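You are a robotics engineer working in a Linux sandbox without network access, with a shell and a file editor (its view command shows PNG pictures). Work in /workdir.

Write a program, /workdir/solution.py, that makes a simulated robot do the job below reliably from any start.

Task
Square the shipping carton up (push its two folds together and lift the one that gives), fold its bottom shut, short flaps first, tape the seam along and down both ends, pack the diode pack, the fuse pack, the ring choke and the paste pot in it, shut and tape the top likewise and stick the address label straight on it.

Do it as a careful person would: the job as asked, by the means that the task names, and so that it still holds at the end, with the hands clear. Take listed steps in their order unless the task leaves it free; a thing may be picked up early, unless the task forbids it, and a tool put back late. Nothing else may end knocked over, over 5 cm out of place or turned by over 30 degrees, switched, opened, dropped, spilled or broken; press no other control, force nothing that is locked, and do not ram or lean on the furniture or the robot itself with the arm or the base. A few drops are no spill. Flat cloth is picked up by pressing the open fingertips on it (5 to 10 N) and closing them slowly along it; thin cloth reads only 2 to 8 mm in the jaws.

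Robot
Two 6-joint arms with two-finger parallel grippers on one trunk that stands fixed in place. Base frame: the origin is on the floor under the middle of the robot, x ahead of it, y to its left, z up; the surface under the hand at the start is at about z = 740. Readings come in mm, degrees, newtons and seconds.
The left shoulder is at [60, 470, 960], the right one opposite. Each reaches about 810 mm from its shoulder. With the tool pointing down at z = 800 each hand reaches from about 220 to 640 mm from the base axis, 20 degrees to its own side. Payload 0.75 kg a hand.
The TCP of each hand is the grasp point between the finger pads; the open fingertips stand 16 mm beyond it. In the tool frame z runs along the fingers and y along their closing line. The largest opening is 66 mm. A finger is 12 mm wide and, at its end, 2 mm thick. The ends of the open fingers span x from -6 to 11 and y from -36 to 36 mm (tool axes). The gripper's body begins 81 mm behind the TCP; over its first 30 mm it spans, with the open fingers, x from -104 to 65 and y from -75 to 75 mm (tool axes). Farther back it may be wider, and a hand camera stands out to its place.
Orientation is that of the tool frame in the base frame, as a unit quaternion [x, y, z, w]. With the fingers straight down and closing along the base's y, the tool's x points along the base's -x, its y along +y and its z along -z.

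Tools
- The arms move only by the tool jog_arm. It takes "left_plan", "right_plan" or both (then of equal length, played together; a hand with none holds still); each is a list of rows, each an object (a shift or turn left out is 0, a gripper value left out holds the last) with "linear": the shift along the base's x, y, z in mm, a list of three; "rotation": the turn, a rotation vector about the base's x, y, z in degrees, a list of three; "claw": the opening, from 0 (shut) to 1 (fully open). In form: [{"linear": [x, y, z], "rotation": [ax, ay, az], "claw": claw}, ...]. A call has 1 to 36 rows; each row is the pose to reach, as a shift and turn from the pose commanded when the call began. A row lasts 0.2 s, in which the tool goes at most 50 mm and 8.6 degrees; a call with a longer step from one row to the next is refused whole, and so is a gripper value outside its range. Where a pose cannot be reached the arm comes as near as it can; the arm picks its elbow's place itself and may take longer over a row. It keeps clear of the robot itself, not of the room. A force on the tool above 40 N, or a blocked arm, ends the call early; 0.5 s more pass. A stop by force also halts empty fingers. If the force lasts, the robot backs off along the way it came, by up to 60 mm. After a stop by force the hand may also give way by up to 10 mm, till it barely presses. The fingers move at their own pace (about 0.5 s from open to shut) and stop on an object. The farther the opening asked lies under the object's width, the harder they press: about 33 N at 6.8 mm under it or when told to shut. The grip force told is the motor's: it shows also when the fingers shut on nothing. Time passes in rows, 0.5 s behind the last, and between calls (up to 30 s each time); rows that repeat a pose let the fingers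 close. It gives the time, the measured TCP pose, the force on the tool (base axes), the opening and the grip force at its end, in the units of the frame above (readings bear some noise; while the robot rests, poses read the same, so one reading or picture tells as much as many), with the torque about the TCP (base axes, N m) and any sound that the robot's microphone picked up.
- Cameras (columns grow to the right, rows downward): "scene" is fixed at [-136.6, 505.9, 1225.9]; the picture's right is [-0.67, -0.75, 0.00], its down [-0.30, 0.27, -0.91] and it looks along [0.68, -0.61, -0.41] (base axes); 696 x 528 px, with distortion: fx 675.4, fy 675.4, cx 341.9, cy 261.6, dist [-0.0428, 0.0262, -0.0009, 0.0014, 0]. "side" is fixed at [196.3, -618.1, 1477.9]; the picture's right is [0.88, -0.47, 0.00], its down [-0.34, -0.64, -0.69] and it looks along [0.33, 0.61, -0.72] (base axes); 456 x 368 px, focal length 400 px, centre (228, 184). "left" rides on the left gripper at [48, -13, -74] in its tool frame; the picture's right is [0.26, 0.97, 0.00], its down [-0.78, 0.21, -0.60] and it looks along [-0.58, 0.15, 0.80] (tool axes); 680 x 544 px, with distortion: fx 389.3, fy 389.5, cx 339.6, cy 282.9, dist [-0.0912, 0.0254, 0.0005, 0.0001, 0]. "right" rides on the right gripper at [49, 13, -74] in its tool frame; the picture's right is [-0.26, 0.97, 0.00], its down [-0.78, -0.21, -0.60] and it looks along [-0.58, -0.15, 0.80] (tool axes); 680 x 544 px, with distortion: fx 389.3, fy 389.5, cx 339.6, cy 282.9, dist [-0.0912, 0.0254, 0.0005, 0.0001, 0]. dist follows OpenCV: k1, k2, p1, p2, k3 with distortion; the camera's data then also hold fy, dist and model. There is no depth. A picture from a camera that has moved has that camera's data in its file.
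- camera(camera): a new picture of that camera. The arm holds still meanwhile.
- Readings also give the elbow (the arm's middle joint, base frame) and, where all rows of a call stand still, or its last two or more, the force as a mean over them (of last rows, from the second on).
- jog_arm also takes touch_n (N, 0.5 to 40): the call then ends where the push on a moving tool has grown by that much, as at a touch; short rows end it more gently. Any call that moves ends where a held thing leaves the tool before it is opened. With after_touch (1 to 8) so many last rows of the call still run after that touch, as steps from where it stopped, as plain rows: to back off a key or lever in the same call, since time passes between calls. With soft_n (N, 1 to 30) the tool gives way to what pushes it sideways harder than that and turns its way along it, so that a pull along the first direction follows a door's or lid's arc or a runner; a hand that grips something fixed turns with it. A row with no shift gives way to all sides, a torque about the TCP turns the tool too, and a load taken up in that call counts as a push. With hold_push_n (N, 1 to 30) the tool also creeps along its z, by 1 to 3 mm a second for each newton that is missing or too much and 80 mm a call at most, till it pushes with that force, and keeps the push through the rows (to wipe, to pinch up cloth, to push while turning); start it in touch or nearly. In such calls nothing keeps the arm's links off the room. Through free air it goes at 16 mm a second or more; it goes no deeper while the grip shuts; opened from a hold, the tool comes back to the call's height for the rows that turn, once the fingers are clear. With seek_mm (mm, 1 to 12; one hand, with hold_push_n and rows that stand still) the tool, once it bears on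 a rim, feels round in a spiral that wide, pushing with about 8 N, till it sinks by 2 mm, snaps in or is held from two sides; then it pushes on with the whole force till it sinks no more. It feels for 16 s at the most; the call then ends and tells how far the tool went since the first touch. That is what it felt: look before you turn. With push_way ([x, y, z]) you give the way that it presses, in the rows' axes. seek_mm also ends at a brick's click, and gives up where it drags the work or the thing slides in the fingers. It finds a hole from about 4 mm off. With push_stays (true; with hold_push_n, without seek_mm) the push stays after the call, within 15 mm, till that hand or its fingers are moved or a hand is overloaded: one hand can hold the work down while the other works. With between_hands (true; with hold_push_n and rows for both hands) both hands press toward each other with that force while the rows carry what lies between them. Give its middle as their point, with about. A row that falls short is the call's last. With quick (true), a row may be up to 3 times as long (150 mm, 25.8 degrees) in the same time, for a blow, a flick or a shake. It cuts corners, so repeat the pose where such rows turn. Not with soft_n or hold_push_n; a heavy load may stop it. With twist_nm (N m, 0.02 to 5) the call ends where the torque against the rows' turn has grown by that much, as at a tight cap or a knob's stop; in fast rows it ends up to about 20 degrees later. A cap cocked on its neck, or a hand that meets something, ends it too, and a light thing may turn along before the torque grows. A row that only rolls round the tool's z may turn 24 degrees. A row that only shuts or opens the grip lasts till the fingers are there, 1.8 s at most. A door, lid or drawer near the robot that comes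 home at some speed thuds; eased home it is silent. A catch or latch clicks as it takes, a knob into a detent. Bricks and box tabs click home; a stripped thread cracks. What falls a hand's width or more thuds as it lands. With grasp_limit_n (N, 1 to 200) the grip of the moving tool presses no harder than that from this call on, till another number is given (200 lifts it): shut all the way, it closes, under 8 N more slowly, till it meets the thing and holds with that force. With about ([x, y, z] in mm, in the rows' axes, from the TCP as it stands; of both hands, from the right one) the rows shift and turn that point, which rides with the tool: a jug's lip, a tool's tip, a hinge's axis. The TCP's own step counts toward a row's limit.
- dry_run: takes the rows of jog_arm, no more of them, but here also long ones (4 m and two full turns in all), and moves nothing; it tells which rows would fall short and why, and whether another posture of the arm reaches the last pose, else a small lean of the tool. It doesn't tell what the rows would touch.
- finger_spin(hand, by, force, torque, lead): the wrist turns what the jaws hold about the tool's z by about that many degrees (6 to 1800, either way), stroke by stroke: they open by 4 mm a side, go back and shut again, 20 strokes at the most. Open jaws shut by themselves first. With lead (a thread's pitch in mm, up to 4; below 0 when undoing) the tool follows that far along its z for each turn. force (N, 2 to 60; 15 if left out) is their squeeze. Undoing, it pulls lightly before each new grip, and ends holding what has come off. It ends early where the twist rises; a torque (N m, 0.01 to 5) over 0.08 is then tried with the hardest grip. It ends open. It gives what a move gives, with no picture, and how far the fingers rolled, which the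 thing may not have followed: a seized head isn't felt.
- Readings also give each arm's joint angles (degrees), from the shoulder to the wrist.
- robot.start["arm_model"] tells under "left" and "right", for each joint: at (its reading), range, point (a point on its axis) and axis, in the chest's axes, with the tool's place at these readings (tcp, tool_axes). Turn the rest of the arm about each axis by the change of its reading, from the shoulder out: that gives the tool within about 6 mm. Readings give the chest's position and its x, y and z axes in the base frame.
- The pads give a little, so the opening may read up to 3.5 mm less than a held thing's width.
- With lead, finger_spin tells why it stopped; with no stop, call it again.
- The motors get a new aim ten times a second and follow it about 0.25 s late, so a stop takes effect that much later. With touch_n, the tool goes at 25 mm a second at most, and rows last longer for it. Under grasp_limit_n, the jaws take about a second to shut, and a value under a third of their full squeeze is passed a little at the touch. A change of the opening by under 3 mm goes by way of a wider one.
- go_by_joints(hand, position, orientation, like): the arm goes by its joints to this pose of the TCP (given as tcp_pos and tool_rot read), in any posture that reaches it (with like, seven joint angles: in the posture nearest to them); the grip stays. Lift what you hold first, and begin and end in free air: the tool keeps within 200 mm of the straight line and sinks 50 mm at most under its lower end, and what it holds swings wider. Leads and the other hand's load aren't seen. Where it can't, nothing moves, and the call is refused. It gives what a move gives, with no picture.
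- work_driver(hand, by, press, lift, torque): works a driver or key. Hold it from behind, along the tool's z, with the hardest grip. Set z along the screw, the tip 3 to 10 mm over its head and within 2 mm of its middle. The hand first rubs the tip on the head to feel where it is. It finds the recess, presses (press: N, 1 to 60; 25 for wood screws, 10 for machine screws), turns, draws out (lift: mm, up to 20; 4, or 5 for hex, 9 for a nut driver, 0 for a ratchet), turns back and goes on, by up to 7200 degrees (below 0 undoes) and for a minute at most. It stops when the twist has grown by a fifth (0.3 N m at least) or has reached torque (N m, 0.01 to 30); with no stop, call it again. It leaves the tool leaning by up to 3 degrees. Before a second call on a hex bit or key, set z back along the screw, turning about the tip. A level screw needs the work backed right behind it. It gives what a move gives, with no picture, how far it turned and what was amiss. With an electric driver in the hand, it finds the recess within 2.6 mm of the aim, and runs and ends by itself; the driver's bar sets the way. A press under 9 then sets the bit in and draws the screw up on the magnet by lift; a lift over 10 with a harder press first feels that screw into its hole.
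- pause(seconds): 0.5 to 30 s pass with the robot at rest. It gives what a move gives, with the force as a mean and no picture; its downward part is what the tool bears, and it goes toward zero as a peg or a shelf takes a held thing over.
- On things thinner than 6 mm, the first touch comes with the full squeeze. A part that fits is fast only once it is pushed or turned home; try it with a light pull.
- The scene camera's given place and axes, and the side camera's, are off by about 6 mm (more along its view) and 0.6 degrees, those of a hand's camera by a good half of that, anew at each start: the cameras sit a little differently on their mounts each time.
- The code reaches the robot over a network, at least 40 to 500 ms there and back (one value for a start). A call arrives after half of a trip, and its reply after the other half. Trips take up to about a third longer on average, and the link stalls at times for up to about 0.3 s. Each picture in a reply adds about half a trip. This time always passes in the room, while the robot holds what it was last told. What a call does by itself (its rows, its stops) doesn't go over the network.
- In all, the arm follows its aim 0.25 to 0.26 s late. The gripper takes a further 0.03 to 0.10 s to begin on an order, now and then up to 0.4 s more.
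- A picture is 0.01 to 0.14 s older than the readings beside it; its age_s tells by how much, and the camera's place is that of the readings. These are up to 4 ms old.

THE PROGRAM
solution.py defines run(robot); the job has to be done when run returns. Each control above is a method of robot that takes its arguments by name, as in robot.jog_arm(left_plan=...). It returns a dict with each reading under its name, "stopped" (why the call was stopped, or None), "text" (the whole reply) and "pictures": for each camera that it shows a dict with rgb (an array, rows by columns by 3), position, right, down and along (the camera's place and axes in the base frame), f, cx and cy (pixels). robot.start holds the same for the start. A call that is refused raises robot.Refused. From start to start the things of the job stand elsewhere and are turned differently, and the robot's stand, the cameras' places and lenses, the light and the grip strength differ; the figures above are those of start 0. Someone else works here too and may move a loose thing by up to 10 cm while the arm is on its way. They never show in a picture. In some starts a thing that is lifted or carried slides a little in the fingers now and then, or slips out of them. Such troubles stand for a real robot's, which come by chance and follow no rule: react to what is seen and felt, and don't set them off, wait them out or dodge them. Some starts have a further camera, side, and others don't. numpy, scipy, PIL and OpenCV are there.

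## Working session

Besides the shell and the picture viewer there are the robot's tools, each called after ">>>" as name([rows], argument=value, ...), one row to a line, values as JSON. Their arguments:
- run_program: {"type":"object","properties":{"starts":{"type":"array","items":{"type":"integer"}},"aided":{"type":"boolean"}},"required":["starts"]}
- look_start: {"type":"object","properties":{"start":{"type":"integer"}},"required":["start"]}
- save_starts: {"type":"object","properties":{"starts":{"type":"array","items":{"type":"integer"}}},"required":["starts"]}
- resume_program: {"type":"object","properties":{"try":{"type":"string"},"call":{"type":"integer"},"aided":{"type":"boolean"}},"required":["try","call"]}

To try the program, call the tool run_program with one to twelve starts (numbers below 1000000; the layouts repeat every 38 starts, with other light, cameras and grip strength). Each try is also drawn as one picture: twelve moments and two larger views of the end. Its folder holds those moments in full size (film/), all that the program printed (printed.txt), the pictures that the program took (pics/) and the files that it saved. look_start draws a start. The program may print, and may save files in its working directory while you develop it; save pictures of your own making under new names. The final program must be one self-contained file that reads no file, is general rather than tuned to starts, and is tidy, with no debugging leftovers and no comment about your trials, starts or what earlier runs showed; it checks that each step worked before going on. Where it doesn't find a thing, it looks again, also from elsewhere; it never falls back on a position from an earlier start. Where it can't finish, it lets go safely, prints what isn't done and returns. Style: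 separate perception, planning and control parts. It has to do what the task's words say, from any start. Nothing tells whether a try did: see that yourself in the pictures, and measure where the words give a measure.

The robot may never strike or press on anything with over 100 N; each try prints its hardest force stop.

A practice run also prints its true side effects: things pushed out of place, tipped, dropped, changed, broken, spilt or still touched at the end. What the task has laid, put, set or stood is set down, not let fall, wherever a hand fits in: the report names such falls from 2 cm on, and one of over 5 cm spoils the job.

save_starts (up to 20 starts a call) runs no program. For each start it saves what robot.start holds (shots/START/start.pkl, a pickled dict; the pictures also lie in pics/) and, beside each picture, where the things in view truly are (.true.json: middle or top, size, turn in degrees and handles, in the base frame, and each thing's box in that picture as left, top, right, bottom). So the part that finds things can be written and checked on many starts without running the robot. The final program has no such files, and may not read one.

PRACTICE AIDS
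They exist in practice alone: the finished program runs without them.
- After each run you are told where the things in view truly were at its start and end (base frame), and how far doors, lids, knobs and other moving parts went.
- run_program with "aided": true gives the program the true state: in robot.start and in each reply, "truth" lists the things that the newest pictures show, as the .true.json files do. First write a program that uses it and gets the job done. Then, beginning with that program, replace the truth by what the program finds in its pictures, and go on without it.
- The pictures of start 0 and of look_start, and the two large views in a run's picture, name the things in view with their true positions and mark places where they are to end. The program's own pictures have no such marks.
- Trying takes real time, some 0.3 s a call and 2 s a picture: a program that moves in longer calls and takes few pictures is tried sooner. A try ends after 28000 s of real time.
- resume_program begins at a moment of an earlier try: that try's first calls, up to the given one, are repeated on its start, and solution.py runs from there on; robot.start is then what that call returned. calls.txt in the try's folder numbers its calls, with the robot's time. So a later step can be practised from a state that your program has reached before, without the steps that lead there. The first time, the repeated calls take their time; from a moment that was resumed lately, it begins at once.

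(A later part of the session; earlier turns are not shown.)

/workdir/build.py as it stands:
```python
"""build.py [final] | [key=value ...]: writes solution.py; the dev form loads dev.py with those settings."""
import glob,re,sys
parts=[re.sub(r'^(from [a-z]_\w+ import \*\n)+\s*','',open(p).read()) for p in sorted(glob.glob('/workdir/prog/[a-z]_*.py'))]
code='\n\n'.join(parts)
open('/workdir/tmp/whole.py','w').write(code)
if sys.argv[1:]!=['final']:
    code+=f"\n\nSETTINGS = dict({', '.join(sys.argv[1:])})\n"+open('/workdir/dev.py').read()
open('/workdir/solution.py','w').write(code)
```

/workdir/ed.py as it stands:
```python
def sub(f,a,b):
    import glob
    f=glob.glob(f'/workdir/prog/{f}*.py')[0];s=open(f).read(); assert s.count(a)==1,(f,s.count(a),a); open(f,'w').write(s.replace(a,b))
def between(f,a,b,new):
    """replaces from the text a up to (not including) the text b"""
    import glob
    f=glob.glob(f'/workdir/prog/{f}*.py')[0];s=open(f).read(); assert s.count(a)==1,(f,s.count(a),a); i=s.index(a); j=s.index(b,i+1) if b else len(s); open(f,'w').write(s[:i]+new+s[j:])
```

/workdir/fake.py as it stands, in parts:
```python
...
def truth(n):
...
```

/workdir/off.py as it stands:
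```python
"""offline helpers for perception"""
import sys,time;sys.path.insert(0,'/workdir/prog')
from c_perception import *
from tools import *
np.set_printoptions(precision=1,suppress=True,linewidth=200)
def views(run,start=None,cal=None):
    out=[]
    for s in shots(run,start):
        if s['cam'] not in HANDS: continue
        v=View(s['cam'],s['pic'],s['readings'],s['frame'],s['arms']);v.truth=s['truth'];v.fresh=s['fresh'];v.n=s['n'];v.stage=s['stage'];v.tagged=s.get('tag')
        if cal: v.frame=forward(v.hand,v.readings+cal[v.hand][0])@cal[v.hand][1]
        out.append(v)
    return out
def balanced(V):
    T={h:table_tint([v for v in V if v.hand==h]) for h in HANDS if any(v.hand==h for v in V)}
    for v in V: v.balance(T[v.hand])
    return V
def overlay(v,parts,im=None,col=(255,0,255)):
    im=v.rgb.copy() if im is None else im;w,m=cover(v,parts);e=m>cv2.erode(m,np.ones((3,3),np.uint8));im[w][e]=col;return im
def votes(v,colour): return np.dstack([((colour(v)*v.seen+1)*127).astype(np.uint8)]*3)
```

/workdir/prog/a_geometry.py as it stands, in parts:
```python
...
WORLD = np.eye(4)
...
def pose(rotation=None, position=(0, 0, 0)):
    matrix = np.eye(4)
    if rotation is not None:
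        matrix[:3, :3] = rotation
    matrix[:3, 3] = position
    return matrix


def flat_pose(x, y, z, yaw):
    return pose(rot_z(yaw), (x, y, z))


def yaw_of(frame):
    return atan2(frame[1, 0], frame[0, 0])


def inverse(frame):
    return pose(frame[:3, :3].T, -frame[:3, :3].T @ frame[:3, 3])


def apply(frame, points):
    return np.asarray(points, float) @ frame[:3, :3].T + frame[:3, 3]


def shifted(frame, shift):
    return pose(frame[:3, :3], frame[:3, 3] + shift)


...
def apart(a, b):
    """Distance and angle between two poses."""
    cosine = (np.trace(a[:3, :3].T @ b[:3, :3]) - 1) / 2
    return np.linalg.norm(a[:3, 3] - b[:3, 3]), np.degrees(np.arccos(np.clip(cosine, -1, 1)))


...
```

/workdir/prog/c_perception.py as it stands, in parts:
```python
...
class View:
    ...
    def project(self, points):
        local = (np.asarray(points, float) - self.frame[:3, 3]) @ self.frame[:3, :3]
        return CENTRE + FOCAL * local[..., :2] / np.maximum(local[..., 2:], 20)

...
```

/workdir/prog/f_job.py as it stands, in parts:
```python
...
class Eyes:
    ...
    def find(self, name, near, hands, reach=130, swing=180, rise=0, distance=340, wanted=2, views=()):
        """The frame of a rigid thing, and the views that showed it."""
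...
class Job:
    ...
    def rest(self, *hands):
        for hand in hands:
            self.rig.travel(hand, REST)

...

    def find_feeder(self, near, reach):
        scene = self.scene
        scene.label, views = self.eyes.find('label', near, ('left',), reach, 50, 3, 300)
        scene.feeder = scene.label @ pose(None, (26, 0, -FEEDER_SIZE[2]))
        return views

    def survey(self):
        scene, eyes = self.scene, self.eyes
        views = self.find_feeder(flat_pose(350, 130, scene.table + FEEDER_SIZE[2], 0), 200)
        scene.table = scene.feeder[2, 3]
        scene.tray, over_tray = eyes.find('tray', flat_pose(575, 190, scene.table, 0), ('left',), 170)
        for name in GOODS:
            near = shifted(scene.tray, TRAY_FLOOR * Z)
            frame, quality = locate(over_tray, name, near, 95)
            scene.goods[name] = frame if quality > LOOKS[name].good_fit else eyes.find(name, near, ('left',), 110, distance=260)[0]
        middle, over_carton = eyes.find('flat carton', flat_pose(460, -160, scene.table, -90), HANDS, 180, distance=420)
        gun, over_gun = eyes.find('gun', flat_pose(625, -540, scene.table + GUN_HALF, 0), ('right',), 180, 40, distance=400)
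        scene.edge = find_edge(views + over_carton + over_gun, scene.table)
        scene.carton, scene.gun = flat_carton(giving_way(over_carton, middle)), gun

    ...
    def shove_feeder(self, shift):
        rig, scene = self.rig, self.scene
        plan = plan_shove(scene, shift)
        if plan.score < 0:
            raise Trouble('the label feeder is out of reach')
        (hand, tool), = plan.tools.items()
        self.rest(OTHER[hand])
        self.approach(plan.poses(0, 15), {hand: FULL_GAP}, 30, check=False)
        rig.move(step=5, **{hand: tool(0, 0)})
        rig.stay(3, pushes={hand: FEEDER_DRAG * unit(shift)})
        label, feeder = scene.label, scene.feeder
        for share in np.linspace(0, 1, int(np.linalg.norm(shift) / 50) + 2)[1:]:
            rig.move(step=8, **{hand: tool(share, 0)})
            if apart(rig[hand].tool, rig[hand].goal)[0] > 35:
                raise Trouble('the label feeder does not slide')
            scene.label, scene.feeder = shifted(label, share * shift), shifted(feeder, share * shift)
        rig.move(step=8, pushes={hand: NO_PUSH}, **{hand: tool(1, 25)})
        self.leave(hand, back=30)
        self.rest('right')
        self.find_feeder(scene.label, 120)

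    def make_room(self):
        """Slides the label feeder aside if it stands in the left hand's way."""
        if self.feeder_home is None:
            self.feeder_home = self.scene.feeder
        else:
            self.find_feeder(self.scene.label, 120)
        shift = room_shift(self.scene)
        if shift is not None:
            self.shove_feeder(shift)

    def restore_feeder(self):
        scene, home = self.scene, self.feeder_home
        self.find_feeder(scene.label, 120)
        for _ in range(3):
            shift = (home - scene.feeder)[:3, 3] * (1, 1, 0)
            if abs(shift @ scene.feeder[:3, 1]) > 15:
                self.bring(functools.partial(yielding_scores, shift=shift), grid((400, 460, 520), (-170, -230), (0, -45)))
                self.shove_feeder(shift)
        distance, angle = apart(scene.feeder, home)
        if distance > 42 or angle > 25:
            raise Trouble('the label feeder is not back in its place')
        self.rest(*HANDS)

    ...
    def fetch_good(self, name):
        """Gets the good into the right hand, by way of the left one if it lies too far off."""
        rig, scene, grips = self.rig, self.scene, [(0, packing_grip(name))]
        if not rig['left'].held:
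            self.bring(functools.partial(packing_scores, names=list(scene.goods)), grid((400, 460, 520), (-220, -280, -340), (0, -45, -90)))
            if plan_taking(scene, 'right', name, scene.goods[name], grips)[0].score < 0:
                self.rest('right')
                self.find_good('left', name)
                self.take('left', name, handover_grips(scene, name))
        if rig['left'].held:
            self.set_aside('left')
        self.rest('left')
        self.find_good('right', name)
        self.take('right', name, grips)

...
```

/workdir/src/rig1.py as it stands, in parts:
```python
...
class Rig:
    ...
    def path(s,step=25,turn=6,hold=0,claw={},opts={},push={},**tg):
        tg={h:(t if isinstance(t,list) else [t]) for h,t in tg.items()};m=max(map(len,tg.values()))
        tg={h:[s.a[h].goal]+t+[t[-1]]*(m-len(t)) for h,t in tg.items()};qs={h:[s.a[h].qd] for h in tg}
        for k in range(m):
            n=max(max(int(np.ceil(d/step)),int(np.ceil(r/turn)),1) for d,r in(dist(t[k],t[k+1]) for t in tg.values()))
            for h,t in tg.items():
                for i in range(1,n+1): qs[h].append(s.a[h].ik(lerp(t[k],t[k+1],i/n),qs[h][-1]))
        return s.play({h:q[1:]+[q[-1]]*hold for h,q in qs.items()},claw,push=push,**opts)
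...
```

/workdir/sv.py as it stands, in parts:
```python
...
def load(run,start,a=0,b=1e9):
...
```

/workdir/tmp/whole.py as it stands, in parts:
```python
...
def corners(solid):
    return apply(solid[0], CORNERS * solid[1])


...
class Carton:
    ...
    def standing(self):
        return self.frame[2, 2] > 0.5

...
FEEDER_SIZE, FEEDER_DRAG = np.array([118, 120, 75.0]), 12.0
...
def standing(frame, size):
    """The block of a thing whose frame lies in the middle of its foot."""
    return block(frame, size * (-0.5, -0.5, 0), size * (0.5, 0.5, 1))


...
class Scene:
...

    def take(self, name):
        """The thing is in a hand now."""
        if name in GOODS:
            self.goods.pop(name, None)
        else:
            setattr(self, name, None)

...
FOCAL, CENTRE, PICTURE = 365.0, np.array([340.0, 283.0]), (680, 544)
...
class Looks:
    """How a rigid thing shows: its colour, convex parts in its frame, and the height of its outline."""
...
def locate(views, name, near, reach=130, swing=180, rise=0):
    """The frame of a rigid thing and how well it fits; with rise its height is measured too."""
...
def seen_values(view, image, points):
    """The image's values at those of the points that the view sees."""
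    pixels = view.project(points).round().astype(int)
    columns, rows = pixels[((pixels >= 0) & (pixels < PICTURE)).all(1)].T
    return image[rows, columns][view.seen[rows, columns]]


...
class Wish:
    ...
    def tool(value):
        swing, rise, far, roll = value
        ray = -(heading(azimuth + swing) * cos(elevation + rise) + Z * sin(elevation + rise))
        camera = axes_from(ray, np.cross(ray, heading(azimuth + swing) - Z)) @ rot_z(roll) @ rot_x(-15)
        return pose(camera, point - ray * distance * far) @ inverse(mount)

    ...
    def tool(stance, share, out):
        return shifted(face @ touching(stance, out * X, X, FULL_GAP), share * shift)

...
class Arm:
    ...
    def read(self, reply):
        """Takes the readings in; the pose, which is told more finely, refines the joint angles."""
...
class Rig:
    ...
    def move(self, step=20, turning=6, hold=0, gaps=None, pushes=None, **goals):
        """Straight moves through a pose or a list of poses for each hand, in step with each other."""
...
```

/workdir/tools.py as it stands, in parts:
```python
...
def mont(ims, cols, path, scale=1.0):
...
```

```bash
cd /workdir && cat prog/c_perception.py | sed -n 1,330p; cat sv.py
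```

```text
from b_models import *


# ======================================================================================
# Perception: the hand cameras' pictures, their calibration, and models fitted to colours
# ======================================================================================

FOCAL, CENTRE, PICTURE = 365.0, np.array([340.0, 283.0]), (680, 544)


class View:
    """A hand camera's picture, freed of distortion, with the pixels that the arms may hide."""

    def __init__(self, hand, picture, readings, frame, arms):
        self.hand, self.readings, self.frame = hand, readings, frame
        lens = np.array([[picture['f'], 0, picture['cx']], [0, picture.get('fy', picture['f']), picture['cy']], [0, 0, 1]])
        ideal = np.array([[FOCAL, 0, CENTRE[0]], [0, FOCAL, CENTRE[1]], [0, 0, 1]])
        maps = cv2.initUndistortRectifyMap(lens, np.array(picture.get('dist', np.zeros(5)), float), None, ideal, PICTURE, cv2.CV_32FC1)
        self.rgb = cv2.remap(picture['rgb'], *maps, cv2.INTER_LINEAR, borderMode=cv2.BORDER_REPLICATE)
        inside = cv2.remap(np.ones(picture['rgb'].shape[:2], np.uint8), *maps, cv2.INTER_NEAREST)
        dark = cv2.dilate((cv2.blur(self.rgb, (3, 3)).max(-1) < 75).astype(np.uint8), np.ones((5, 5), np.uint8))
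        self.seen = inside > (dark & self.covered(arms))
        red, green, blue = cv2.split(np.log(cv2.GaussianBlur(self.rgb, (0, 0), 0.7).astype(np.float32) + 4))
        self.tints, self.light = np.dstack([red - green, blue - green]), green

    def covered(self, balls):
        """The mask of the pixels in front of which the balls lie."""
        mask = np.zeros(PICTURE[::-1], np.uint8)
        for centre, radius in zip(apply(inverse(self.frame), balls[:, :3]), balls[:, 3]):
            if centre[2] > radius + 25 and np.abs(centre[:2]).max() < 2 * centre[2]:
                pixel = CENTRE + FOCAL * centre[:2] / centre[2]
                cv2.circle(mask, tuple(pixel.astype(int)), int(FOCAL * (radius + 6) * np.linalg.norm(centre) / centre[2] ** 2), 1, -1)
        return mask

    def balance(self, table_tint):
        """From here on colours and brightness are told against the bench mat's."""
        self.tints -= table_tint
        mat = self.seen & (self.like((0, 0), 0.08) > 0.5)
        self.light -= np.percentile(self.light[mat], 60) if mat.sum() > 2000 else 5.0
        return self

    def like(self, tint, radius):
        """For each pixel, from 0 to 1, whether it has that tint."""
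        distance = np.hypot(self.tints[..., 0] - tint[0], self.tints[..., 1] - tint[1])
        return np.clip(0.5 + 2 * (1 - distance / radius), 0, 1)

    def above(self, light):
        return np.clip(0.5 + (self.light - light) / 0.2, 0, 1)

    def project(self, points):
        local = (np.asarray(points, float) - self.frame[:3, 3]) @ self.frame[:3, :3]
        return CENTRE + FOCAL * local[..., :2] / np.maximum(local[..., 2:], 20)

    def rays(self, pixels):
        flat = (np.asarray(pixels, float) - CENTRE) / FOCAL
        rays = np.concatenate([flat, np.ones(flat.shape[:-1] + (1,))], -1) @ self.frame[:3, :3].T
        return rays / np.linalg.norm(rays, axis=-1, keepdims=True)


def find_tracks(views):
    """Spots that several pictures show. For each sighting: the spot's number, the view's, and the pixel."""
    sift, matcher = cv2.SIFT_create(1200, contrastThreshold=0.025, enable_precise_upscale=True), cv2.BFMatcher()
    pixels, looks = [], []
    for view in views:
        mask = cv2.erode(view.seen.astype(np.uint8), np.ones((15, 15), np.uint8))
        spots, described = sift.detectAndCompute(cv2.cvtColor(view.rgb, cv2.COLOR_RGB2GRAY), mask)
        pixels.append(np.array([spot.pt for spot in spots]).reshape(-1, 2))
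        looks.append(np.sqrt(described / described.sum(1, keepdims=True)) if len(spots) > 10 else None)
    starts = np.cumsum([0] + [len(found) for found in pixels])
    pairs = []
    for a, b in itertools.combinations([k for k, look in enumerate(looks) if look is not None], 2):
        matches = np.array([(best.queryIdx, best.trainIdx) for best, second in matcher.knnMatch(looks[a], looks[b], 2)
                            if best.distance < 0.78 * second.distance], int).reshape(-1, 2)
        normal = np.cross(views[a].rays(pixels[a][matches[:, 0]]), unit(views[b].frame[:3, 3] - views[a].frame[:3, 3]))
        matches = matches[np.abs((normal * views[b].rays(pixels[b][matches[:, 1]])).sum(1)) < sin(14)]
        if len(matches) >= 12:
            _, agree = cv2.findEssentialMat(pixels[a][matches[:, 0]], pixels[b][matches[:, 1]], FOCAL, tuple(CENTRE),
                                            cv2.USAC_ACCURATE, 0.999, 1.2)
            if agree is not None and agree.sum() >= 11:
                pairs.append(matches[agree[:, 0] > 0] + starts[[a, b]])
    if not pairs:
        raise Trouble('the pictures share no features')
    pairs = np.vstack(pairs)
    _, spot = connected_components(coo_matrix((np.ones(len(pairs)), pairs.T), (starts[-1],) * 2), directed=False)
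    owner = np.repeat(np.arange(len(views)), np.diff(starts))
    single = np.unique(np.column_stack([spot, owner]), axis=0, return_index=True)[1]
    kept = single[np.bincount(spot[single])[spot[single]] >= 3]
    return np.unique(spot[kept], return_inverse=True)[1], owner[kept], np.vstack(pixels)[kept]


def calibrate(views):
    """Adjusts each arm's joint offsets and camera mount until all the pictures agree.

    Returns offsets and mount by hand, the spots that were found, and the error left in the angles.
    """
    spot, owner, pixels = find_tracks(views)
    count = spot.max() + 1
    prior = np.tile((0.5, 0.5, 0.5, 3, 3, 3, 0.35, 0.35, 0.35, 2.5, 2.5, 2.5), 2) ** -2.0
    values = np.zeros((2, 12))

    def summed(terms):
        total = np.zeros((count,) + terms.shape[1:])
        np.add.at(total, spot, terms)
        return total

    def result():
        return {hand: (row[:6].copy(), MOUNT[hand] @ pose(from_rotvec(row[6:9]), row[9:])) for hand, row in zip(HANDS, values)}

    rays = np.array([views[k].rays(pixel) for k, pixel in zip(owner, pixels)])
    across = np.eye(3) - rays[:, :, None] * rays[:, None, :]
    origins = np.array([view.frame[:3, 3] for view in views])[owner] + 400 * rays
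    across += 0.002 * np.eye(3)
    points = np.linalg.solve(summed(across), summed(across @ origins[..., None]))[..., 0]
    for width in (40, 25, 16, 10, 6, 4, 3, 2, 1.5, 1, 1, 0.8, 0.8, 0.8):
        errors, by_point, by_value = np.zeros((len(spot), 2)), np.zeros((len(spot), 2, 3)), np.zeros((len(spot), 2, 24))
        for k, view in enumerate(views):
            offsets, mount = result()[view.hand]
            view.frame = forward(view.hand, view.readings + offsets) @ mount
            mine, rotation = owner == k, view.frame[:3, :3]
            seen = points[spot[mine]]
            errors[mine] = pixels[mine] - view.project(seen)
            local = apply(inverse(view.frame), seen)
            depth = np.maximum(local[:, 2], 50)[:, None, None]
            by_point[mine] = FOCAL / depth * (rotation.T[:2] - local[:, :2, None] / depth * rotation[:, 2])
            pivots, axes, _ = joint_axes(view.hand, view.readings + offsets)
            pivots, axes = np.vstack([pivots] + [view.frame[:3, 3]] * 3), np.vstack([axes, rotation.T])
            motion = np.concatenate([np.radians(np.cross(axes, seen[:, None] - pivots)),
                                     np.broadcast_to(rotation.T, (len(seen), 3, 3))], 1)
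            first = 12 * HANDS.index(view.hand)
            by_value[mine, :, first:first + 12] = -by_point[mine] @ motion.transpose(0, 2, 1)
        misses = np.linalg.norm(errors, axis=1)
        weights = (1 / (width * (1 + (misses / width) ** 2)) ** 2)[:, None, None]
        point_rows, value_rows = (np.swapaxes(by * weights, 1, 2) for by in (by_point, by_value))
        loose = np.linalg.inv(summed(point_rows @ by_point) + 1e-6 * np.eye(3))
        coupling, pull = summed(value_rows @ by_point), summed(point_rows @ errors[..., None])
        normal = (value_rows @ by_value).sum(0) - (coupling @ loose @ coupling.transpose(0, 2, 1)).sum(0) + np.diag(prior)
        step = np.linalg.solve(normal, (value_rows @ errors[..., None]).sum(0)[:, 0]
                               - (coupling @ loose @ pull).sum(0)[:, 0] - prior * values.ravel())
        values += step.reshape(2, 12)
        points += (loose @ (pull - coupling.transpose(0, 2, 1) @ step[:, None]))[..., 0].clip(-60, 60)
    doubt = np.sqrt(np.diag(np.linalg.inv(normal))).reshape(2, 12)[:, :6].max()
    return result(), points[summed(1.0 * (misses < 1.2)) >= 3], doubt if np.mean(misses < 1.2) > 0.6 else np.inf


def table_tint(views):
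    tints = np.vstack([view.tints[view.seen & (view.light > 4)][::11] for view in views])
    greenness = -tints[:, 0] - 0.3 * tints[:, 1]
    return np.median(tints[(greenness > np.percentile(greenness, 92) - 0.08)], axis=0)


def find_card(spots, table):
    """A block for the leaning instruction card, from the spots that lie in its plane."""
    spots = spots[(spots[:, 2] > table + 25) & (np.abs(spots[:, 0] - 760) < 200)]
    rng = np.random.default_rng(0)
    trials = [(a, unit(np.cross(b - a, c - a) + 1e-9)) for a, b, c in rng.choice(spots, (300, 3))]
    members = [np.abs((spots - point) @ normal) < 3 for point, normal in trials if 0.3 < abs(normal[2]) < 0.7]
    printed = spots[max(members, key=np.sum)]
    normal = np.linalg.svd(printed - printed.mean(0), full_matrices=False)[2][2]
    frame = pose(axes_from(normal * np.sign(normal[2]), Z), printed.mean(0))
    across = np.percentile(apply(inverse(frame), printed)[:, 1], (0.5, 99.5))
    foot = (table - frame[2, 3]) / frame[2, 0]
    spare = max((420 - np.ptp(across)) / 2, 0) + 15
    return [block(frame, (foot - 20, across[0] - spare, -40), (foot + 305, across[1] + spare, 0))]


# Each colour function tells for each pixel whether it speaks for the thing (1) or against it (-1).
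BOARD_TINT, TAPE_TINT, RED_TINT, GREY_TINT = (0.39, -0.27), (0.62, -0.74), (1.2, -0.03), (0.16, 0.1)
DIODE_TINT, FUSE_TINT = (-0.6, 0.75), (1.15, -0.85)


def board_colour(view):
    unsure = np.maximum(view.like(TAPE_TINT, 0.35), view.like(RED_TINT, 0.5))
    return np.minimum(2 * view.like(BOARD_TINT, 0.23) - 1 + unsure, 1) * view.above(-1.6)


def red_colour(view):
    return 2 * view.like(RED_TINT, 0.6) * view.above(-2.2) - 1


def paper(view):
    return view.like((0.2, 0.05), 0.13) * view.above(0.12)


def label_colour(view):
    return 2 * cv2.morphologyEx(paper(view), cv2.MORPH_CLOSE, np.ones((7, 7), np.uint8)) - 1


def dark_colour(view):
    return view.like(GREY_TINT, 0.11) * (1 - view.above(-0.3)) - view.like((0, 0), 0.09)


def bench_colour(view):
    unsure = np.maximum.reduce([view.like(BOARD_TINT, 0.15), view.like(TAPE_TINT, 0.35), view.like(RED_TINT, 0.6)])
    return 2 * view.like((0, 0), 0.1) * view.above(-1) - 1 + unsure


def tape_colour(view):
    return 2 * view.like(TAPE_TINT, 0.3) - 1


def pack_colour(tint):
    def colour(view):
        own = view.like(tint, 0.62) * view.above(-2.2)
        close = cv2.dilate(cv2.erode(own, np.ones((3, 3), np.uint8)), np.ones((45, 45), np.uint8))
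        printed = np.maximum(own, paper(view) * close)
        return 2 * cv2.morphologyEx(printed, cv2.MORPH_CLOSE, np.ones((7, 7), np.uint8)) - 1
    return colour


def choke_colour(view):
    wire = view.like((0.55, -1.25), 0.8) * view.above(-2.6) * (1 - view.like(FUSE_TINT, 0.3))
    return 2 * cv2.morphologyEx(wire, cv2.MORPH_CLOSE, np.ones((7, 7), np.uint8)) - 1


def pot_colour(view):
    """Grey, and lighter than the grey tray round it."""
    grey = view.like(GREY_TINT, 0.1) * view.seen
    around = cv2.blur(grey * np.clip(view.light + 1, -0.5, 0.5), (151, 151)) - 1
    return 2 * cv2.morphologyEx(grey * view.above(around + 0.23), cv2.MORPH_CLOSE, np.ones((9, 9), np.uint8)) - 1


def disc(centre, radius, heights):
    return np.array([(centre[0] + radius * cos(a), centre[1] + radius * sin(a), z) for a in range(0, 360, 20) for z in heights])


def brick(low, high):
    return corners(block(WORLD, low, high))


@dataclass
class Looks:
    """How a rigid thing shows: its colour, convex parts in its frame, and the height of its outline."""
    colour: object
    parts: list
    height: float
    period: int = 360
    good_fit: float = 0.5

    @property
    def centre(self):
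        return np.append(np.mean([part[:, :2].mean(0) for part in self.parts], axis=0), 0)

    def centred(self):
        return replace(self, parts=[part - self.centre for part in self.parts])


def pack_looks(name, tint):
    return Looks(pack_colour(tint), [corners(standing(WORLD, GOODS[name]))], GOODS[name][2] * 0.7, 180)


LOOKS = {'diode pack': pack_looks('diode pack', DIODE_TINT), 'fuse pack': pack_looks('fuse pack', FUSE_TINT),
         'ring choke': Looks(choke_colour, [disc((0, 0), 22, (3, 21))], 14, 10, 0.42),
         'paste pot': Looks(pot_colour, [disc((0, 0), 22.5, (6, 30))], 25, 10, 0.45),
         'label': Looks(label_colour, [corners(standing(WORLD, np.append(LABEL_SIZE, 0.3)))], 0, 180),
         'tray': Looks(dark_colour, [corners(standing(WORLD, TRAY_SIZE))], 8, 180),
         'gun': Looks(red_colour, [disc((-107, 59), 36.7, (23.5,)), brick((-296, 22, -14), (-167, 42, 13))], 15),
         'flat carton': Looks(board_colour, [corners(solid) for solid in flat_carton(WORLD).blocks()], 6, 180)}


def cover(view, parts):
    """A window of the picture and the mask, in it, of the convex parts."""
    outlines = [view.project(part) for part in parts]
    spread = np.vstack(outlines)
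    low = np.clip(spread.min(0) - 12, 0, np.subtract(PICTURE, 1)).astype(int)
    high = np.clip(spread.max(0) + 12, low + 1, PICTURE).astype(int)
    mask = np.zeros((high - low)[::-1], np.uint8)
    for outline in outlines:
        cv2.fillConvexPoly(mask, cv2.convexHull(((outline - low) * 8).astype(np.int32)), 1, cv2.LINE_8, 3)
    return np.s_[low[1]:high[1], low[0]:high[0]], mask


def fit(views, colour, shape, steps, rounds=6):
    """The values, sought from zero on, at which the parts shape(values) cover the colour best.

    Also returns how well they do: the agreement just inside and outside the outline, from -1 to 1.
    """
    maps = [(colour(view) * view.seen).astype(np.float32) for view in views]

    def score(values):
        parts = shape(values)
        covers = [cover(view, parts) for view in views]
        return sum(cv2.mean(votes[window], mask)[0] * cv2.countNonZero(mask) for votes, (window, mask) in zip(maps, covers))

    values, steps = np.zeros(len(steps)), np.array(steps, float)
    best = score(values)
    for _ in range(rounds):
        for _ in range(8):
            start = values
            for step in np.diag(steps)[steps > 0]:
                for trial in (values + step, values - step):
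                    if (found := score(trial)) > best:
                        values, best = trial, found
                        break
            if values is start:
                break
            if (found := score(2 * values - start)) > best:
                values, best = 2 * values - start, found
        steps /= 2
    inside, outside = [], []
    for view, votes in zip(views, maps):
        window, mask = cover(view, shape(values))
        rim, seen = np.ones((11, 11), np.uint8), view.seen[window]
        inside.append(votes[window][seen & (mask > cv2.erode(mask, rim))])
        outside.append(votes[window][seen & (mask < cv2.dilate(mask, rim))])
    inside, outside = np.concatenate(inside), np.concatenate(outside)
    return values, (inside.mean() - outside.mean()) / 2 if min(len(inside), len(outside)) > 250 else -1.0


def nudged(frame, values):
    """The frame shifted along x and y, turned about the vertical, and raised."""
    return pose(rot_z(values[2]) @ frame[:3, :3], frame[:3, 3] + (values[0], values[1], values[3] if len(values) > 3 else 0))


def search(views, looks, near, reach, swing):
    """The likeliest place within reach and swing of the frame near, from a map as seen from above."""
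    cell, size = 4.0, max(np.abs(np.vstack(looks.parts)[:, :2]).max() * 1.42, 30) + 16
    half, border = int(size / cell), int((reach + size) / cell) + 1
    grid = np.arange(-border, border + 1) * cell
    plane = near[:3, 3] + np.dstack([*np.meshgrid(grid, grid), np.full((len(grid),) * 2, looks.height)])
    votes = counts = 0
    for view in views:
        pixels = view.project(plane).astype(np.float32)
        votes = votes + cv2.remap((looks.colour(view) * view.seen).astype(np.float32), pixels, None, cv2.INTER_LINEAR)
        counts = counts + cv2.remap(view.seen.astype(np.float32), pixels, None, cv2.INTER_LINEAR)
    above = (votes / (counts + 0.3)).astype(np.float32)
    found = []
    for turned in np.arange(-min(swing, looks.period / 2), min(swing, looks.period / 2 - 1) + 1, 10):
        mask = np.zeros((2 * half + 1,) * 2, np.uint8)
        for part in looks.parts:
            outline = (part @ (rot_z(turned) @ near[:3, :3]).T)[:, :2] / cell + half
"""sv.py run start first last [scale]: the pictures of those calls with the believed carton drawn in"""
from off import *
import b_models
def rich(x):
    if isinstance(x,tuple) and len(x)==3 and isinstance(x[0],str) and x[0]=='@':
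        o=object.__new__(getattr(b_models,x[1])); vars(o).update({k:rich(v) for k,v in x[2].items()}); return o
    if isinstance(x,dict): return {k:rich(v) for k,v in x.items()}
    return x
def load(run,start,a=0,b=1e9):
    out=[]
    for s in pickle.load(open(rundir(run,start)+'/shots.pkl','rb')):
        if a<=s['n']<=b:
            s['pic']['rgb']=cv2.imdecode(s['pic'].pop('jpg'),1)
            v=View(s['cam'],s['pic'],s['readings'],s['frame'],s['arms']);v.truth=s['truth'];v.n=s['n'];v.stage=s['stage'];v.tag=s['tag'];v.scene=rich(pickle.loads(s['scene']));v.fresh=s['fresh']
            if s['tint'] is not None: v.balance(s['tint'])
            out.append(v)
    return out
def drawn(v,c=None):
    im=v.rgb.copy();c=c or v.scene.carton
    if c is not None: overlay(v,[corners(b) for b in c.blocks()],im)
    return tag(im,f'{v.n} {v.tag[-28:]}')
if __name__=='__main__':
    a=sys.argv[1:];V=load(*map(int,a[:4]));mont([drawn(v) for v in V],min(len(V),3),'tmp/a.png',float(a[4]) if len(a)>4 else .6)
```

```bash
cd /workdir && sed -n 330,420p prog/c_perception.py; python - <<'E'
from sv import *
V=[v for v in load(69,22) if 'find_feeder' in v.tag]
print([v.n for v in V])
def crop(v):
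    c=v.project(np.array(v.truth['label feeder']['centre'])).astype(int);x,y=np.clip(c[0]-160,0,360),np.clip(c[1]-160,0,224);return cv2.resize(v.rgb[y:y+320,x:x+320],None,fx=1.5,fy=1.5)
mont([crop(v) for v in V[:3]],3,'tmp/a.png',1)
E
```

```text
            outline = (part @ (rot_z(turned) @ near[:3, :3]).T)[:, :2] / cell + half
            cv2.fillConvexPoly(mask, cv2.convexHull(outline.round().astype(np.int32)), 1)
        rim = cv2.dilate(mask, np.ones((7, 7), np.uint8)) - mask
        match = cv2.matchTemplate(above, (mask / mask.sum() - 0.7 * rim / rim.sum()).astype(np.float32), cv2.TM_CCORR)
        _, best, _, corner = cv2.minMaxLoc(match)
        found.append((best, *(np.array(corner) + half - border) * cell, turned))
    return nudged(near, max(found)[1:])


def locate(views, name, near, reach=130, swing=180, rise=0):
    """The frame of a rigid thing and how well it fits; with rise its height is measured too."""
    if not views:
        return near, -1.0
    looks, centre = LOOKS[name].centred(), pose(None, LOOKS[name].centre)
    start = search(views, looks, near @ centre, reach, swing) if reach else near @ centre
    values, quality = fit(views, looks.colour, lambda v: [apply(nudged(start, v), part) for part in looks.parts],
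                          (6, 6, 4 * (looks.period > 10), rise), 5)
    return nudged(start, values) @ inverse(centre), quality


def giving_way(views, middle):
    """The flat carton's frame with x toward the fold that gives: the slots of its upper side lie nearer the other."""
    def light(along):
        slot = [(along, side * across, 11) for side in (-1, 1) for across in range(55, 111, 2)]
        lines = [np.concatenate([seen_values(view, view.light, apply(middle, np.add(slot, shift * X))) for view in views])
                 for shift in range(-6, 7)]
        return min(line.mean() if len(line) > 10 else np.nan for line in lines)
    return middle @ flat_pose(0, 0, 0, 180) if light(30) < light(-30) - 0.25 else middle


def locate_carton(views, carton, flaps=()):
    """The carton as the views show it, and how well it fits; the named up flaps are measured too."""
    def changed(start, values):
        return replace(start, frame=nudged(start.frame, values[:3]),
                       up=tuple(np.clip(start.up + values[4:], -60, 92).tolist())).skewed(start.skew + values[3])

    def fitted(start, steps, rounds):
        values, quality = fit(views, board_colour, lambda v: [corners(solid) for solid in changed(start, v).blocks()], steps, rounds)
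        return changed(start, values), quality

    rough, _ = fitted(carton, (32, 32, 8, 0, 0, 0, 0, 0), 3)
    return fitted(rough, (4, 4, 2, 8 * carton.loose, *(44 * (k in flaps) for k in range(4))), 5)


def shows_bench(view, edge):
    """For each pixel whether the front part of the bench lies behind it."""
    rays = view.rays(np.dstack(np.meshgrid(*map(np.arange, PICTURE)))) @ edge[:3, :3]
    camera = apply(inverse(edge), view.frame[:3, 3])
    inward = camera[0] + camera[2] * rays[..., 0] / np.maximum(-rays[..., 2], 1e-6)
    return (inward > 5) & (inward < 430)


def disagreement(view, carton, edge):
    """The share of the carton's image that shows the bench, or cardboard that reaches out of it on the bench."""
    window, part = cover(view, [corners(solid) for solid in carton.blocks()])
    mask, margin = np.zeros(PICTURE[::-1], np.uint8), np.ones((25, 25), np.uint8)
    mask[window] = part
    votes = board_colour(view) * view.seen
    _, patches = cv2.connectedComponents(cv2.morphologyEx((votes > 0.5).astype(np.uint8), cv2.MORPH_OPEN, margin[:11, :11]))
    own = np.isin(patches, patches[(mask > 0) & (patches > 0)]) & shows_bench(view, edge)
    wrong = ((bench_colour(view) * view.seen > 0.5) & (cv2.erode(mask, margin) > 0)) | (own & (cv2.dilate(mask, margin) == 0))
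    return wrong.sum() / (((mask > 0) & view.seen).sum() + 30000)


def find_edge(views, table):
    """A frame on the bench's near edge, with x pointing inward."""
    ends = np.array([(280, -650, table), (280, 250, table)])

    def parts(values):
        edge = ends + np.outer(np.clip((values[0] + values[1], values[0] - values[1]), -120, 120), X)
        return [np.array([point + depth * X for point in pair for depth in (0, 410 - point[0])])
                for pair in itertools.pairwise(np.linspace(*edge, 7))]

    values, _ = fit(views, bench_colour, parts, (16, 8), 4)
    return flat_pose(280 + values[0], -200, table, atan2(values[1], 450))


def seen_values(view, image, points):
    """The image's values at those of the points that the view sees."""
    pixels = view.project(points).round().astype(int)
    columns, rows = pixels[((pixels >= 0) & (pixels < PICTURE)).all(1)].T
    return image[rows, columns][view.seen[rows, columns]]


def share_of(views, colour, points):
    """In what share of the points, as far as the views see them, the colour shows."""
    votes = np.concatenate([seen_values(view, colour(view), points) for view in views])
    return np.mean(votes > 0) if len(votes) > len(points) / 4 else np.nan
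[38, 40, 63, 65, 78, 80]
```

View /workdir/tmp/a.png

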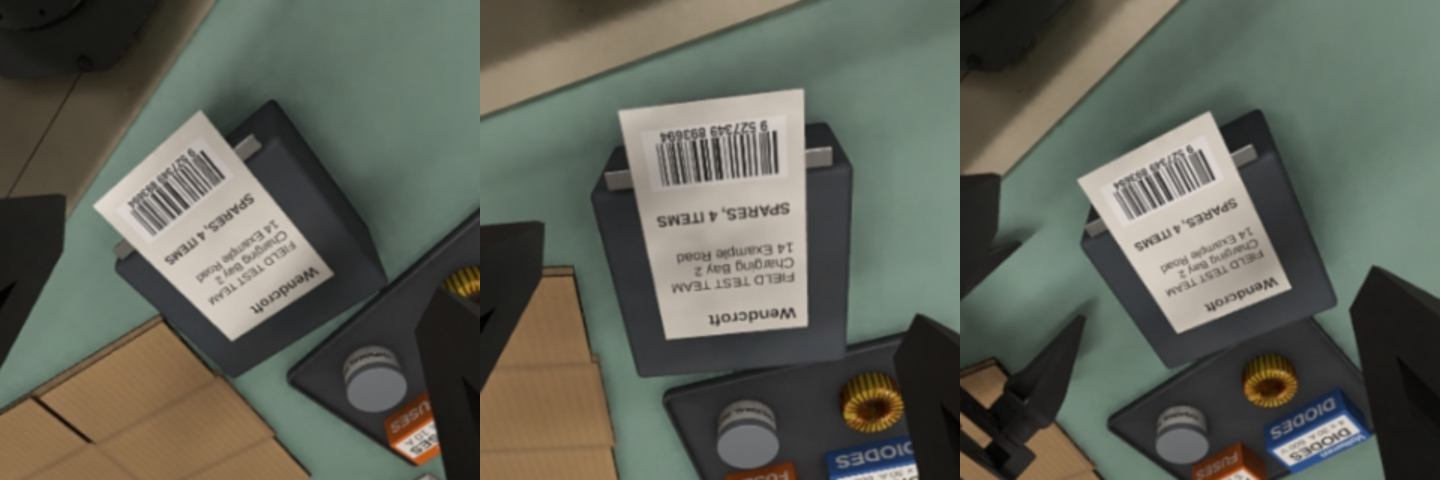

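```bash
cd /workdir && python - <<'E'
from sv import *
V=[v for v in load(67,0)]
T=V[0].truth['label feeder'];c=np.array(T['centre'])
W=[v for v in V if (np.abs(v.project(c)-CENTRE)<(270,220)).all() and apply(inverse(v.frame),c)[2]>100]
print([(v.n,v.tag[-20:]) for v in W])
def crop(v):
    p=v.project(c).astype(int);x,y=np.clip(p[0]-160,0,360),np.clip(p[1]-160,0,224);return v.rgb[y:y+320,x:x+320]
mont([crop(v) for v in W[-4:]],4,'tmp/a.png',1)
for run,n in ((69,22),(69,16),(68,5),(68,10),(68,13),(68,23)):
  for v in load(run,n):
    if 'find_feeder' in v.tag and 'label feeder' in v.truth:
        T=v.truth['label feeder'];F=flat_pose(*T['centre'][:2],815,T['yaw']+90)
        P=apply(F,[(x,y,0) for x in range(-20,50,5) for y in (-50,50)])
        print(n,[round(float(np.median(seen_values(v,im,P))),2) for im in (v.tints[...,0],v.tints[...,1],v.light)],end=' ');break
E
```

```text
[(223, 'see_carton>look>init'), (279, 'see_carton>look>init'), (325, 'see_carton>look>init'), (332, 'eeder>find>look>init'), (336, 'eeder>find>look>init'), (340, 'l_label>confirm>init'), (458, 'see_carton>look>init')]
22 [0.14, 0.14, -0.76] 16 [0.13, 0.14, -0.81] 5 [0.12, 0.14, -0.79] 10 [0.13, 0.14, -0.6] 13 [0.1, 0.12, -0.71] 23 [0.12, 0.14, -0.75] 
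```

View /workdir/tmp/a.png

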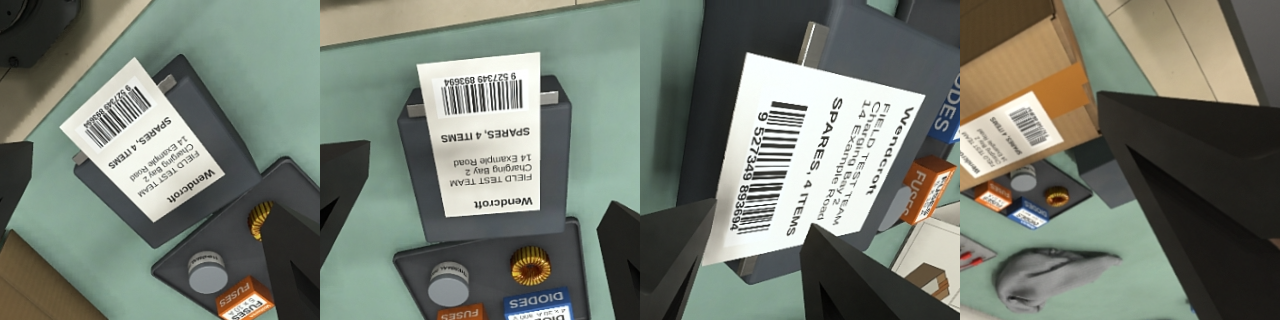

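```bash
cd /workdir && python - <<'E'
from sv import *
def top(V,z=742):
    xs=np.arange(900,200,-1.6);ys=np.arange(650,-300,-1.6)
    P=np.dstack([*np.meshgrid(xs,ys,indexing='ij'),np.full((len(xs),len(ys)),z)]);acc=[];
    for v in V:
        px=v.project(P).astype(np.float32);front=apply(inverse(v.frame),P)[...,2]>30
        ok=(cv2.remap(v.seen.astype(np.uint8),px,None,cv2.INTER_NEAREST)>0)&front
        im=cv2.remap(v.rgb,px,None,cv2.INTER_LINEAR).astype(np.float32);im[~ok]=np.nan;acc.append(im)
    im=np.nan_to_num(np.nanmedian(acc,0)).astype(np.uint8)
    for y in (300,):
        cv2.line(im,(int((650-y)/1.6),0),(int((650-y)/1.6),500),(255,0,0),1)
    return im
import warnings;warnings.simplefilter('ignore')
ims=[tag(top([v for v in load(r,n) if v.cam=='left' and v.stage<=1]),str(n)) for r,n in ((69,16),(68,24),(68,13),(68,5),(68,22),(68,11))]
mont(ims,3,'tmp/a.png',.8)
E
```

```text
Traceback (most recent call last):
  File "<stdin>", line 14, in <module>
AttributeError: 'View' object has no attribute 'cam'
```

View /workdir/tmp/a.png

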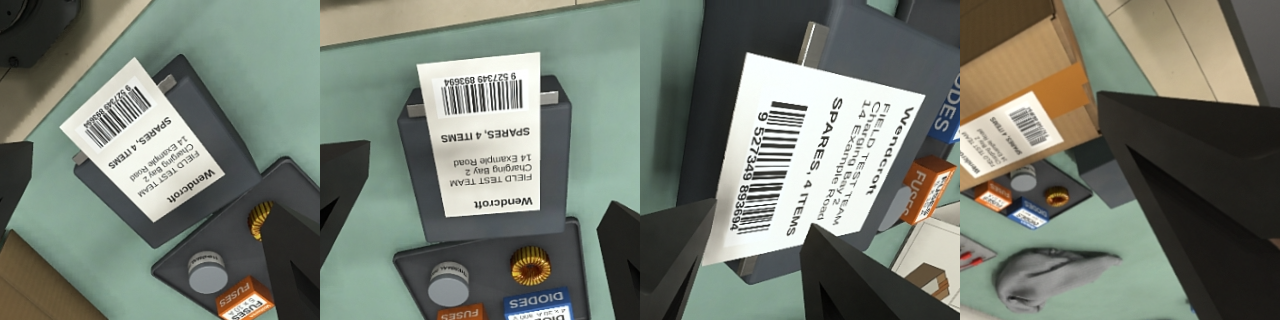

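```bash
cd /workdir && cat > tmp/top.py <<'E'
import sys;sys.path.insert(0,'/workdir')
from sv import *
def top(V,z=742):
    xs=np.arange(900,200,-1.6);ys=np.arange(650,-300,-1.6)
    P=np.dstack([*np.meshgrid(xs,ys,indexing='ij'),np.full((len(xs),len(ys)),z)]);acc=[];
    for v in V:
        px=v.project(P).astype(np.float32);front=apply(inverse(v.frame),P)[...,2]>30
        ok=(cv2.remap(v.seen.astype(np.uint8),px,None,cv2.INTER_NEAREST)>0)&front
        im=cv2.remap(v.rgb,px,None,cv2.INTER_LINEAR).astype(np.float32);im[~ok]=np.nan;acc.append(im)
    im=np.nan_to_num(np.nanmedian(acc,0)).astype(np.uint8)
    for y in (300,):
        cv2.line(im,(int((650-y)/1.6),0),(int((650-y)/1.6),500),(255,0,0),1)
    return im
import warnings;warnings.simplefilter('ignore')
ims=[tag(top([v for v in load(r,n) if v.hand=='left' and v.stage==1]),str(n)) for r,n in ((69,16),(68,24),(68,13),(68,5),(68,22),(68,11))]
mont(ims,3,'tmp/a.png',.8)
E
python tmp/top.py
```

```text
(no output)
```

View /workdir/tmp/a.png

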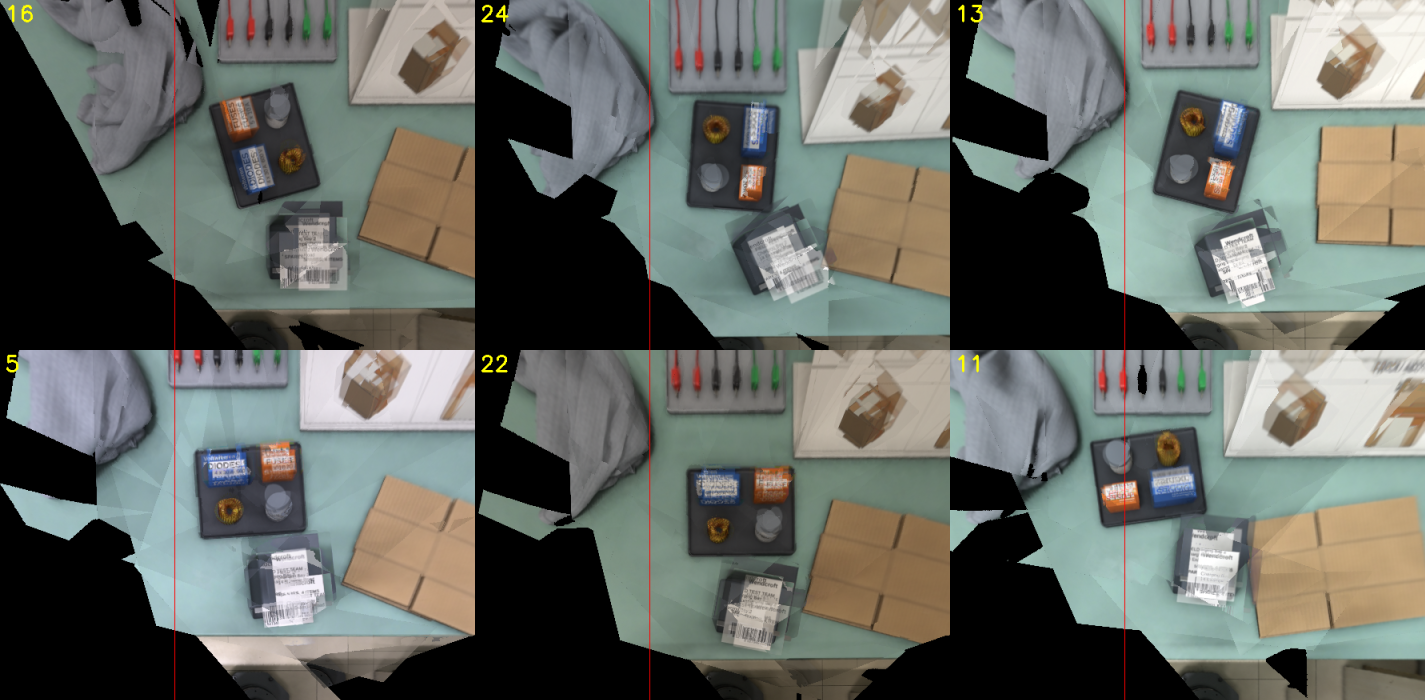

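```bash
cd /workdir && python - <<'E'
from ed import *
sub('c_',"""         'gun': Looks(""","""         'feeder': Looks(dark_colour, [corners(standing(WORLD, FEEDER_SIZE))], 55, 180, 0.35),
         'gun': Looks(""")
E
python - <<'E'
from sv import *
for run,n in ((69,22),(69,16),(68,5),(68,10),(68,13),(68,23),(68,24),(68,11)):
  V=[v for v in load(run,n) if 'find_feeder' in v.tag]
  for k in range(0,len(V)-1,2):
    T=V[k+1].truth.get('label feeder')
    if not T: continue
    F=flat_pose(*T['centre'][:2],740,T['yaw']+90);near=F@flat_pose(30,-50,0,12)
    f,q=locate(V[k:k+2],'feeder',near,120,30);l,_=locate(V[k:k+2],'label',shifted(F,75*Z),120,50,3)
    print(n,(inverse(l@pose(None,(26,0,-75)))@f)[:2,3].round(),round(yaw_of(f)-yaw_of(F),1),round(q,2),end=' | ')
E
```

```text
22 [12. -1.] 0.0 0.32 | 22 [119. -38.] 62.2 0.1 | 22 [10. -1.] -0.0 0.36 | 16 [-1. -0.] -1.0 0.37 | 16 [11.  1.] 2.0 0.39 | 16 [-1.  0.] -0.8 0.4 | 5 [ 9. -1.] -1.0 0.38 | 10 [ 74. -14.] -15.5 0.22 | 13 [-3.  1.] -1.0 0.44 | 23 [ 9. -1.] -1.0 0.32 | 24 [-3. -1.] 0.5 0.4 | 11 [ 9. -1.] -0.5 0.34 | 
```

```bash
cd /workdir && python - <<'E'
from ed import *
sub('c_',"55, 180, 0.35)","55, 180, 0.25)")
between('f_','    def find_feeder(self, near, reach):','    def survey(self):','''    def find_feeder(self, reach=120):
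        """Finds the feeder by its label, or by its own outline once that is gone; returns the views."""
        scene = self.scene
        if scene.label is None:
            scene.feeder, views = self.eyes.find('feeder', scene.feeder, ('left',), 40, 20, distance=380)
        else:
            scene.label, views = self.eyes.find('label', scene.label, ('left',), reach, 50, 3, 300)
            scene.feeder = scene.label @ pose(None, (26, 0, -FEEDER_SIZE[2]))
        return views

''')
sub('f_',"""        views = self.find_feeder(flat_pose(350, 130, scene.table + FEEDER_SIZE[2], 0), 200)
""","""        scene.label = flat_pose(350, 130, scene.table + FEEDER_SIZE[2], 0)
        views = self.find_feeder(200)
""")
s=open('prog/f_job.py').read().replace("self.find_feeder(scene.label, 120)","self.find_feeder()").replace("self.find_feeder(self.scene.label, 120)","self.find_feeder()");open('prog/f_job.py','w').write(s)
sub('f_',"""        label, feeder = scene.label, scene.feeder
        for share in np.linspace(0, 1, int(np.linalg.norm(shift) / 50) + 2)[1:]:
            rig.move(step=8, **{hand: tool(share, 0)})
""","""        parts = int(np.linalg.norm(shift) / 50) + 1
        for part in range(parts):
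            rig.move(step=8, **{hand: tool((part + 1) / parts, 0)})
""")
sub('f_',"            scene.label, scene.feeder = shifted(label, share * shift), shifted(feeder, share * shift)\n","            scene.shift_feeder(shift / parts)\n")
sub('b_',"    def take(self, name):",'''    def shift_feeder(self, shift):
        self.feeder = shifted(self.feeder, shift)
        self.label = None if self.label is None else shifted(self.label, shift)

    def take(self, name):''')
sub('f_',"""        scene, home = self.scene, self.feeder_home
        self.find_feeder()
        for _ in range(3):
""","""        scene, home = self.scene, self.feeder_home
        if apart(scene.feeder, home)[0] > 15:
            self.find_feeder()
        for _ in range(3):
""")
E
python build.py final; export nobuild=1; (timeout 560 python fake.py 15 22 > tmp/f1.txt 2>&1 &  timeout 560 python fake.py 24 16 > tmp/f2.txt 2>&1; wait); cat tmp/f1.txt tmp/f2.txt | cut -c1-20,400-900
```

```text
   margin right -6 [
   margin right -6 [
   margin right -6 [
   margin right -6 [
15 ok [0:0s] [1:1s] pics': 108} 74s
22 ok [0:0s] [1:0s] 
24 ok [0:0s] [1:1s] pics': 110} 84s
16 ok [0:0s] [1:0s] 'pics': 110} 58s
```

```bash
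cd /workdir && python - <<'E'
from ed import *
sub('f_',"grips)[0].score < 0:\n                self.rest('right')","grips)[0].score < 5:\n                self.rest('right')")
E
python build.py; cat o.sh
```

```text
#!/bin/bash
# o.sh [run] : prints out.txt of all starts of the (last) run
r=${1:-$(ls /workdir/runs | grep -E '^[0-9]{3}_' | tail -1 | cut -c1-3)}
for d in /workdir/runs/$(printf %03d $((10#$r)))_start${2:-*}; do echo "##### $(basename $d)"; cut -c1-${W:-230} $d/out.txt; done
```

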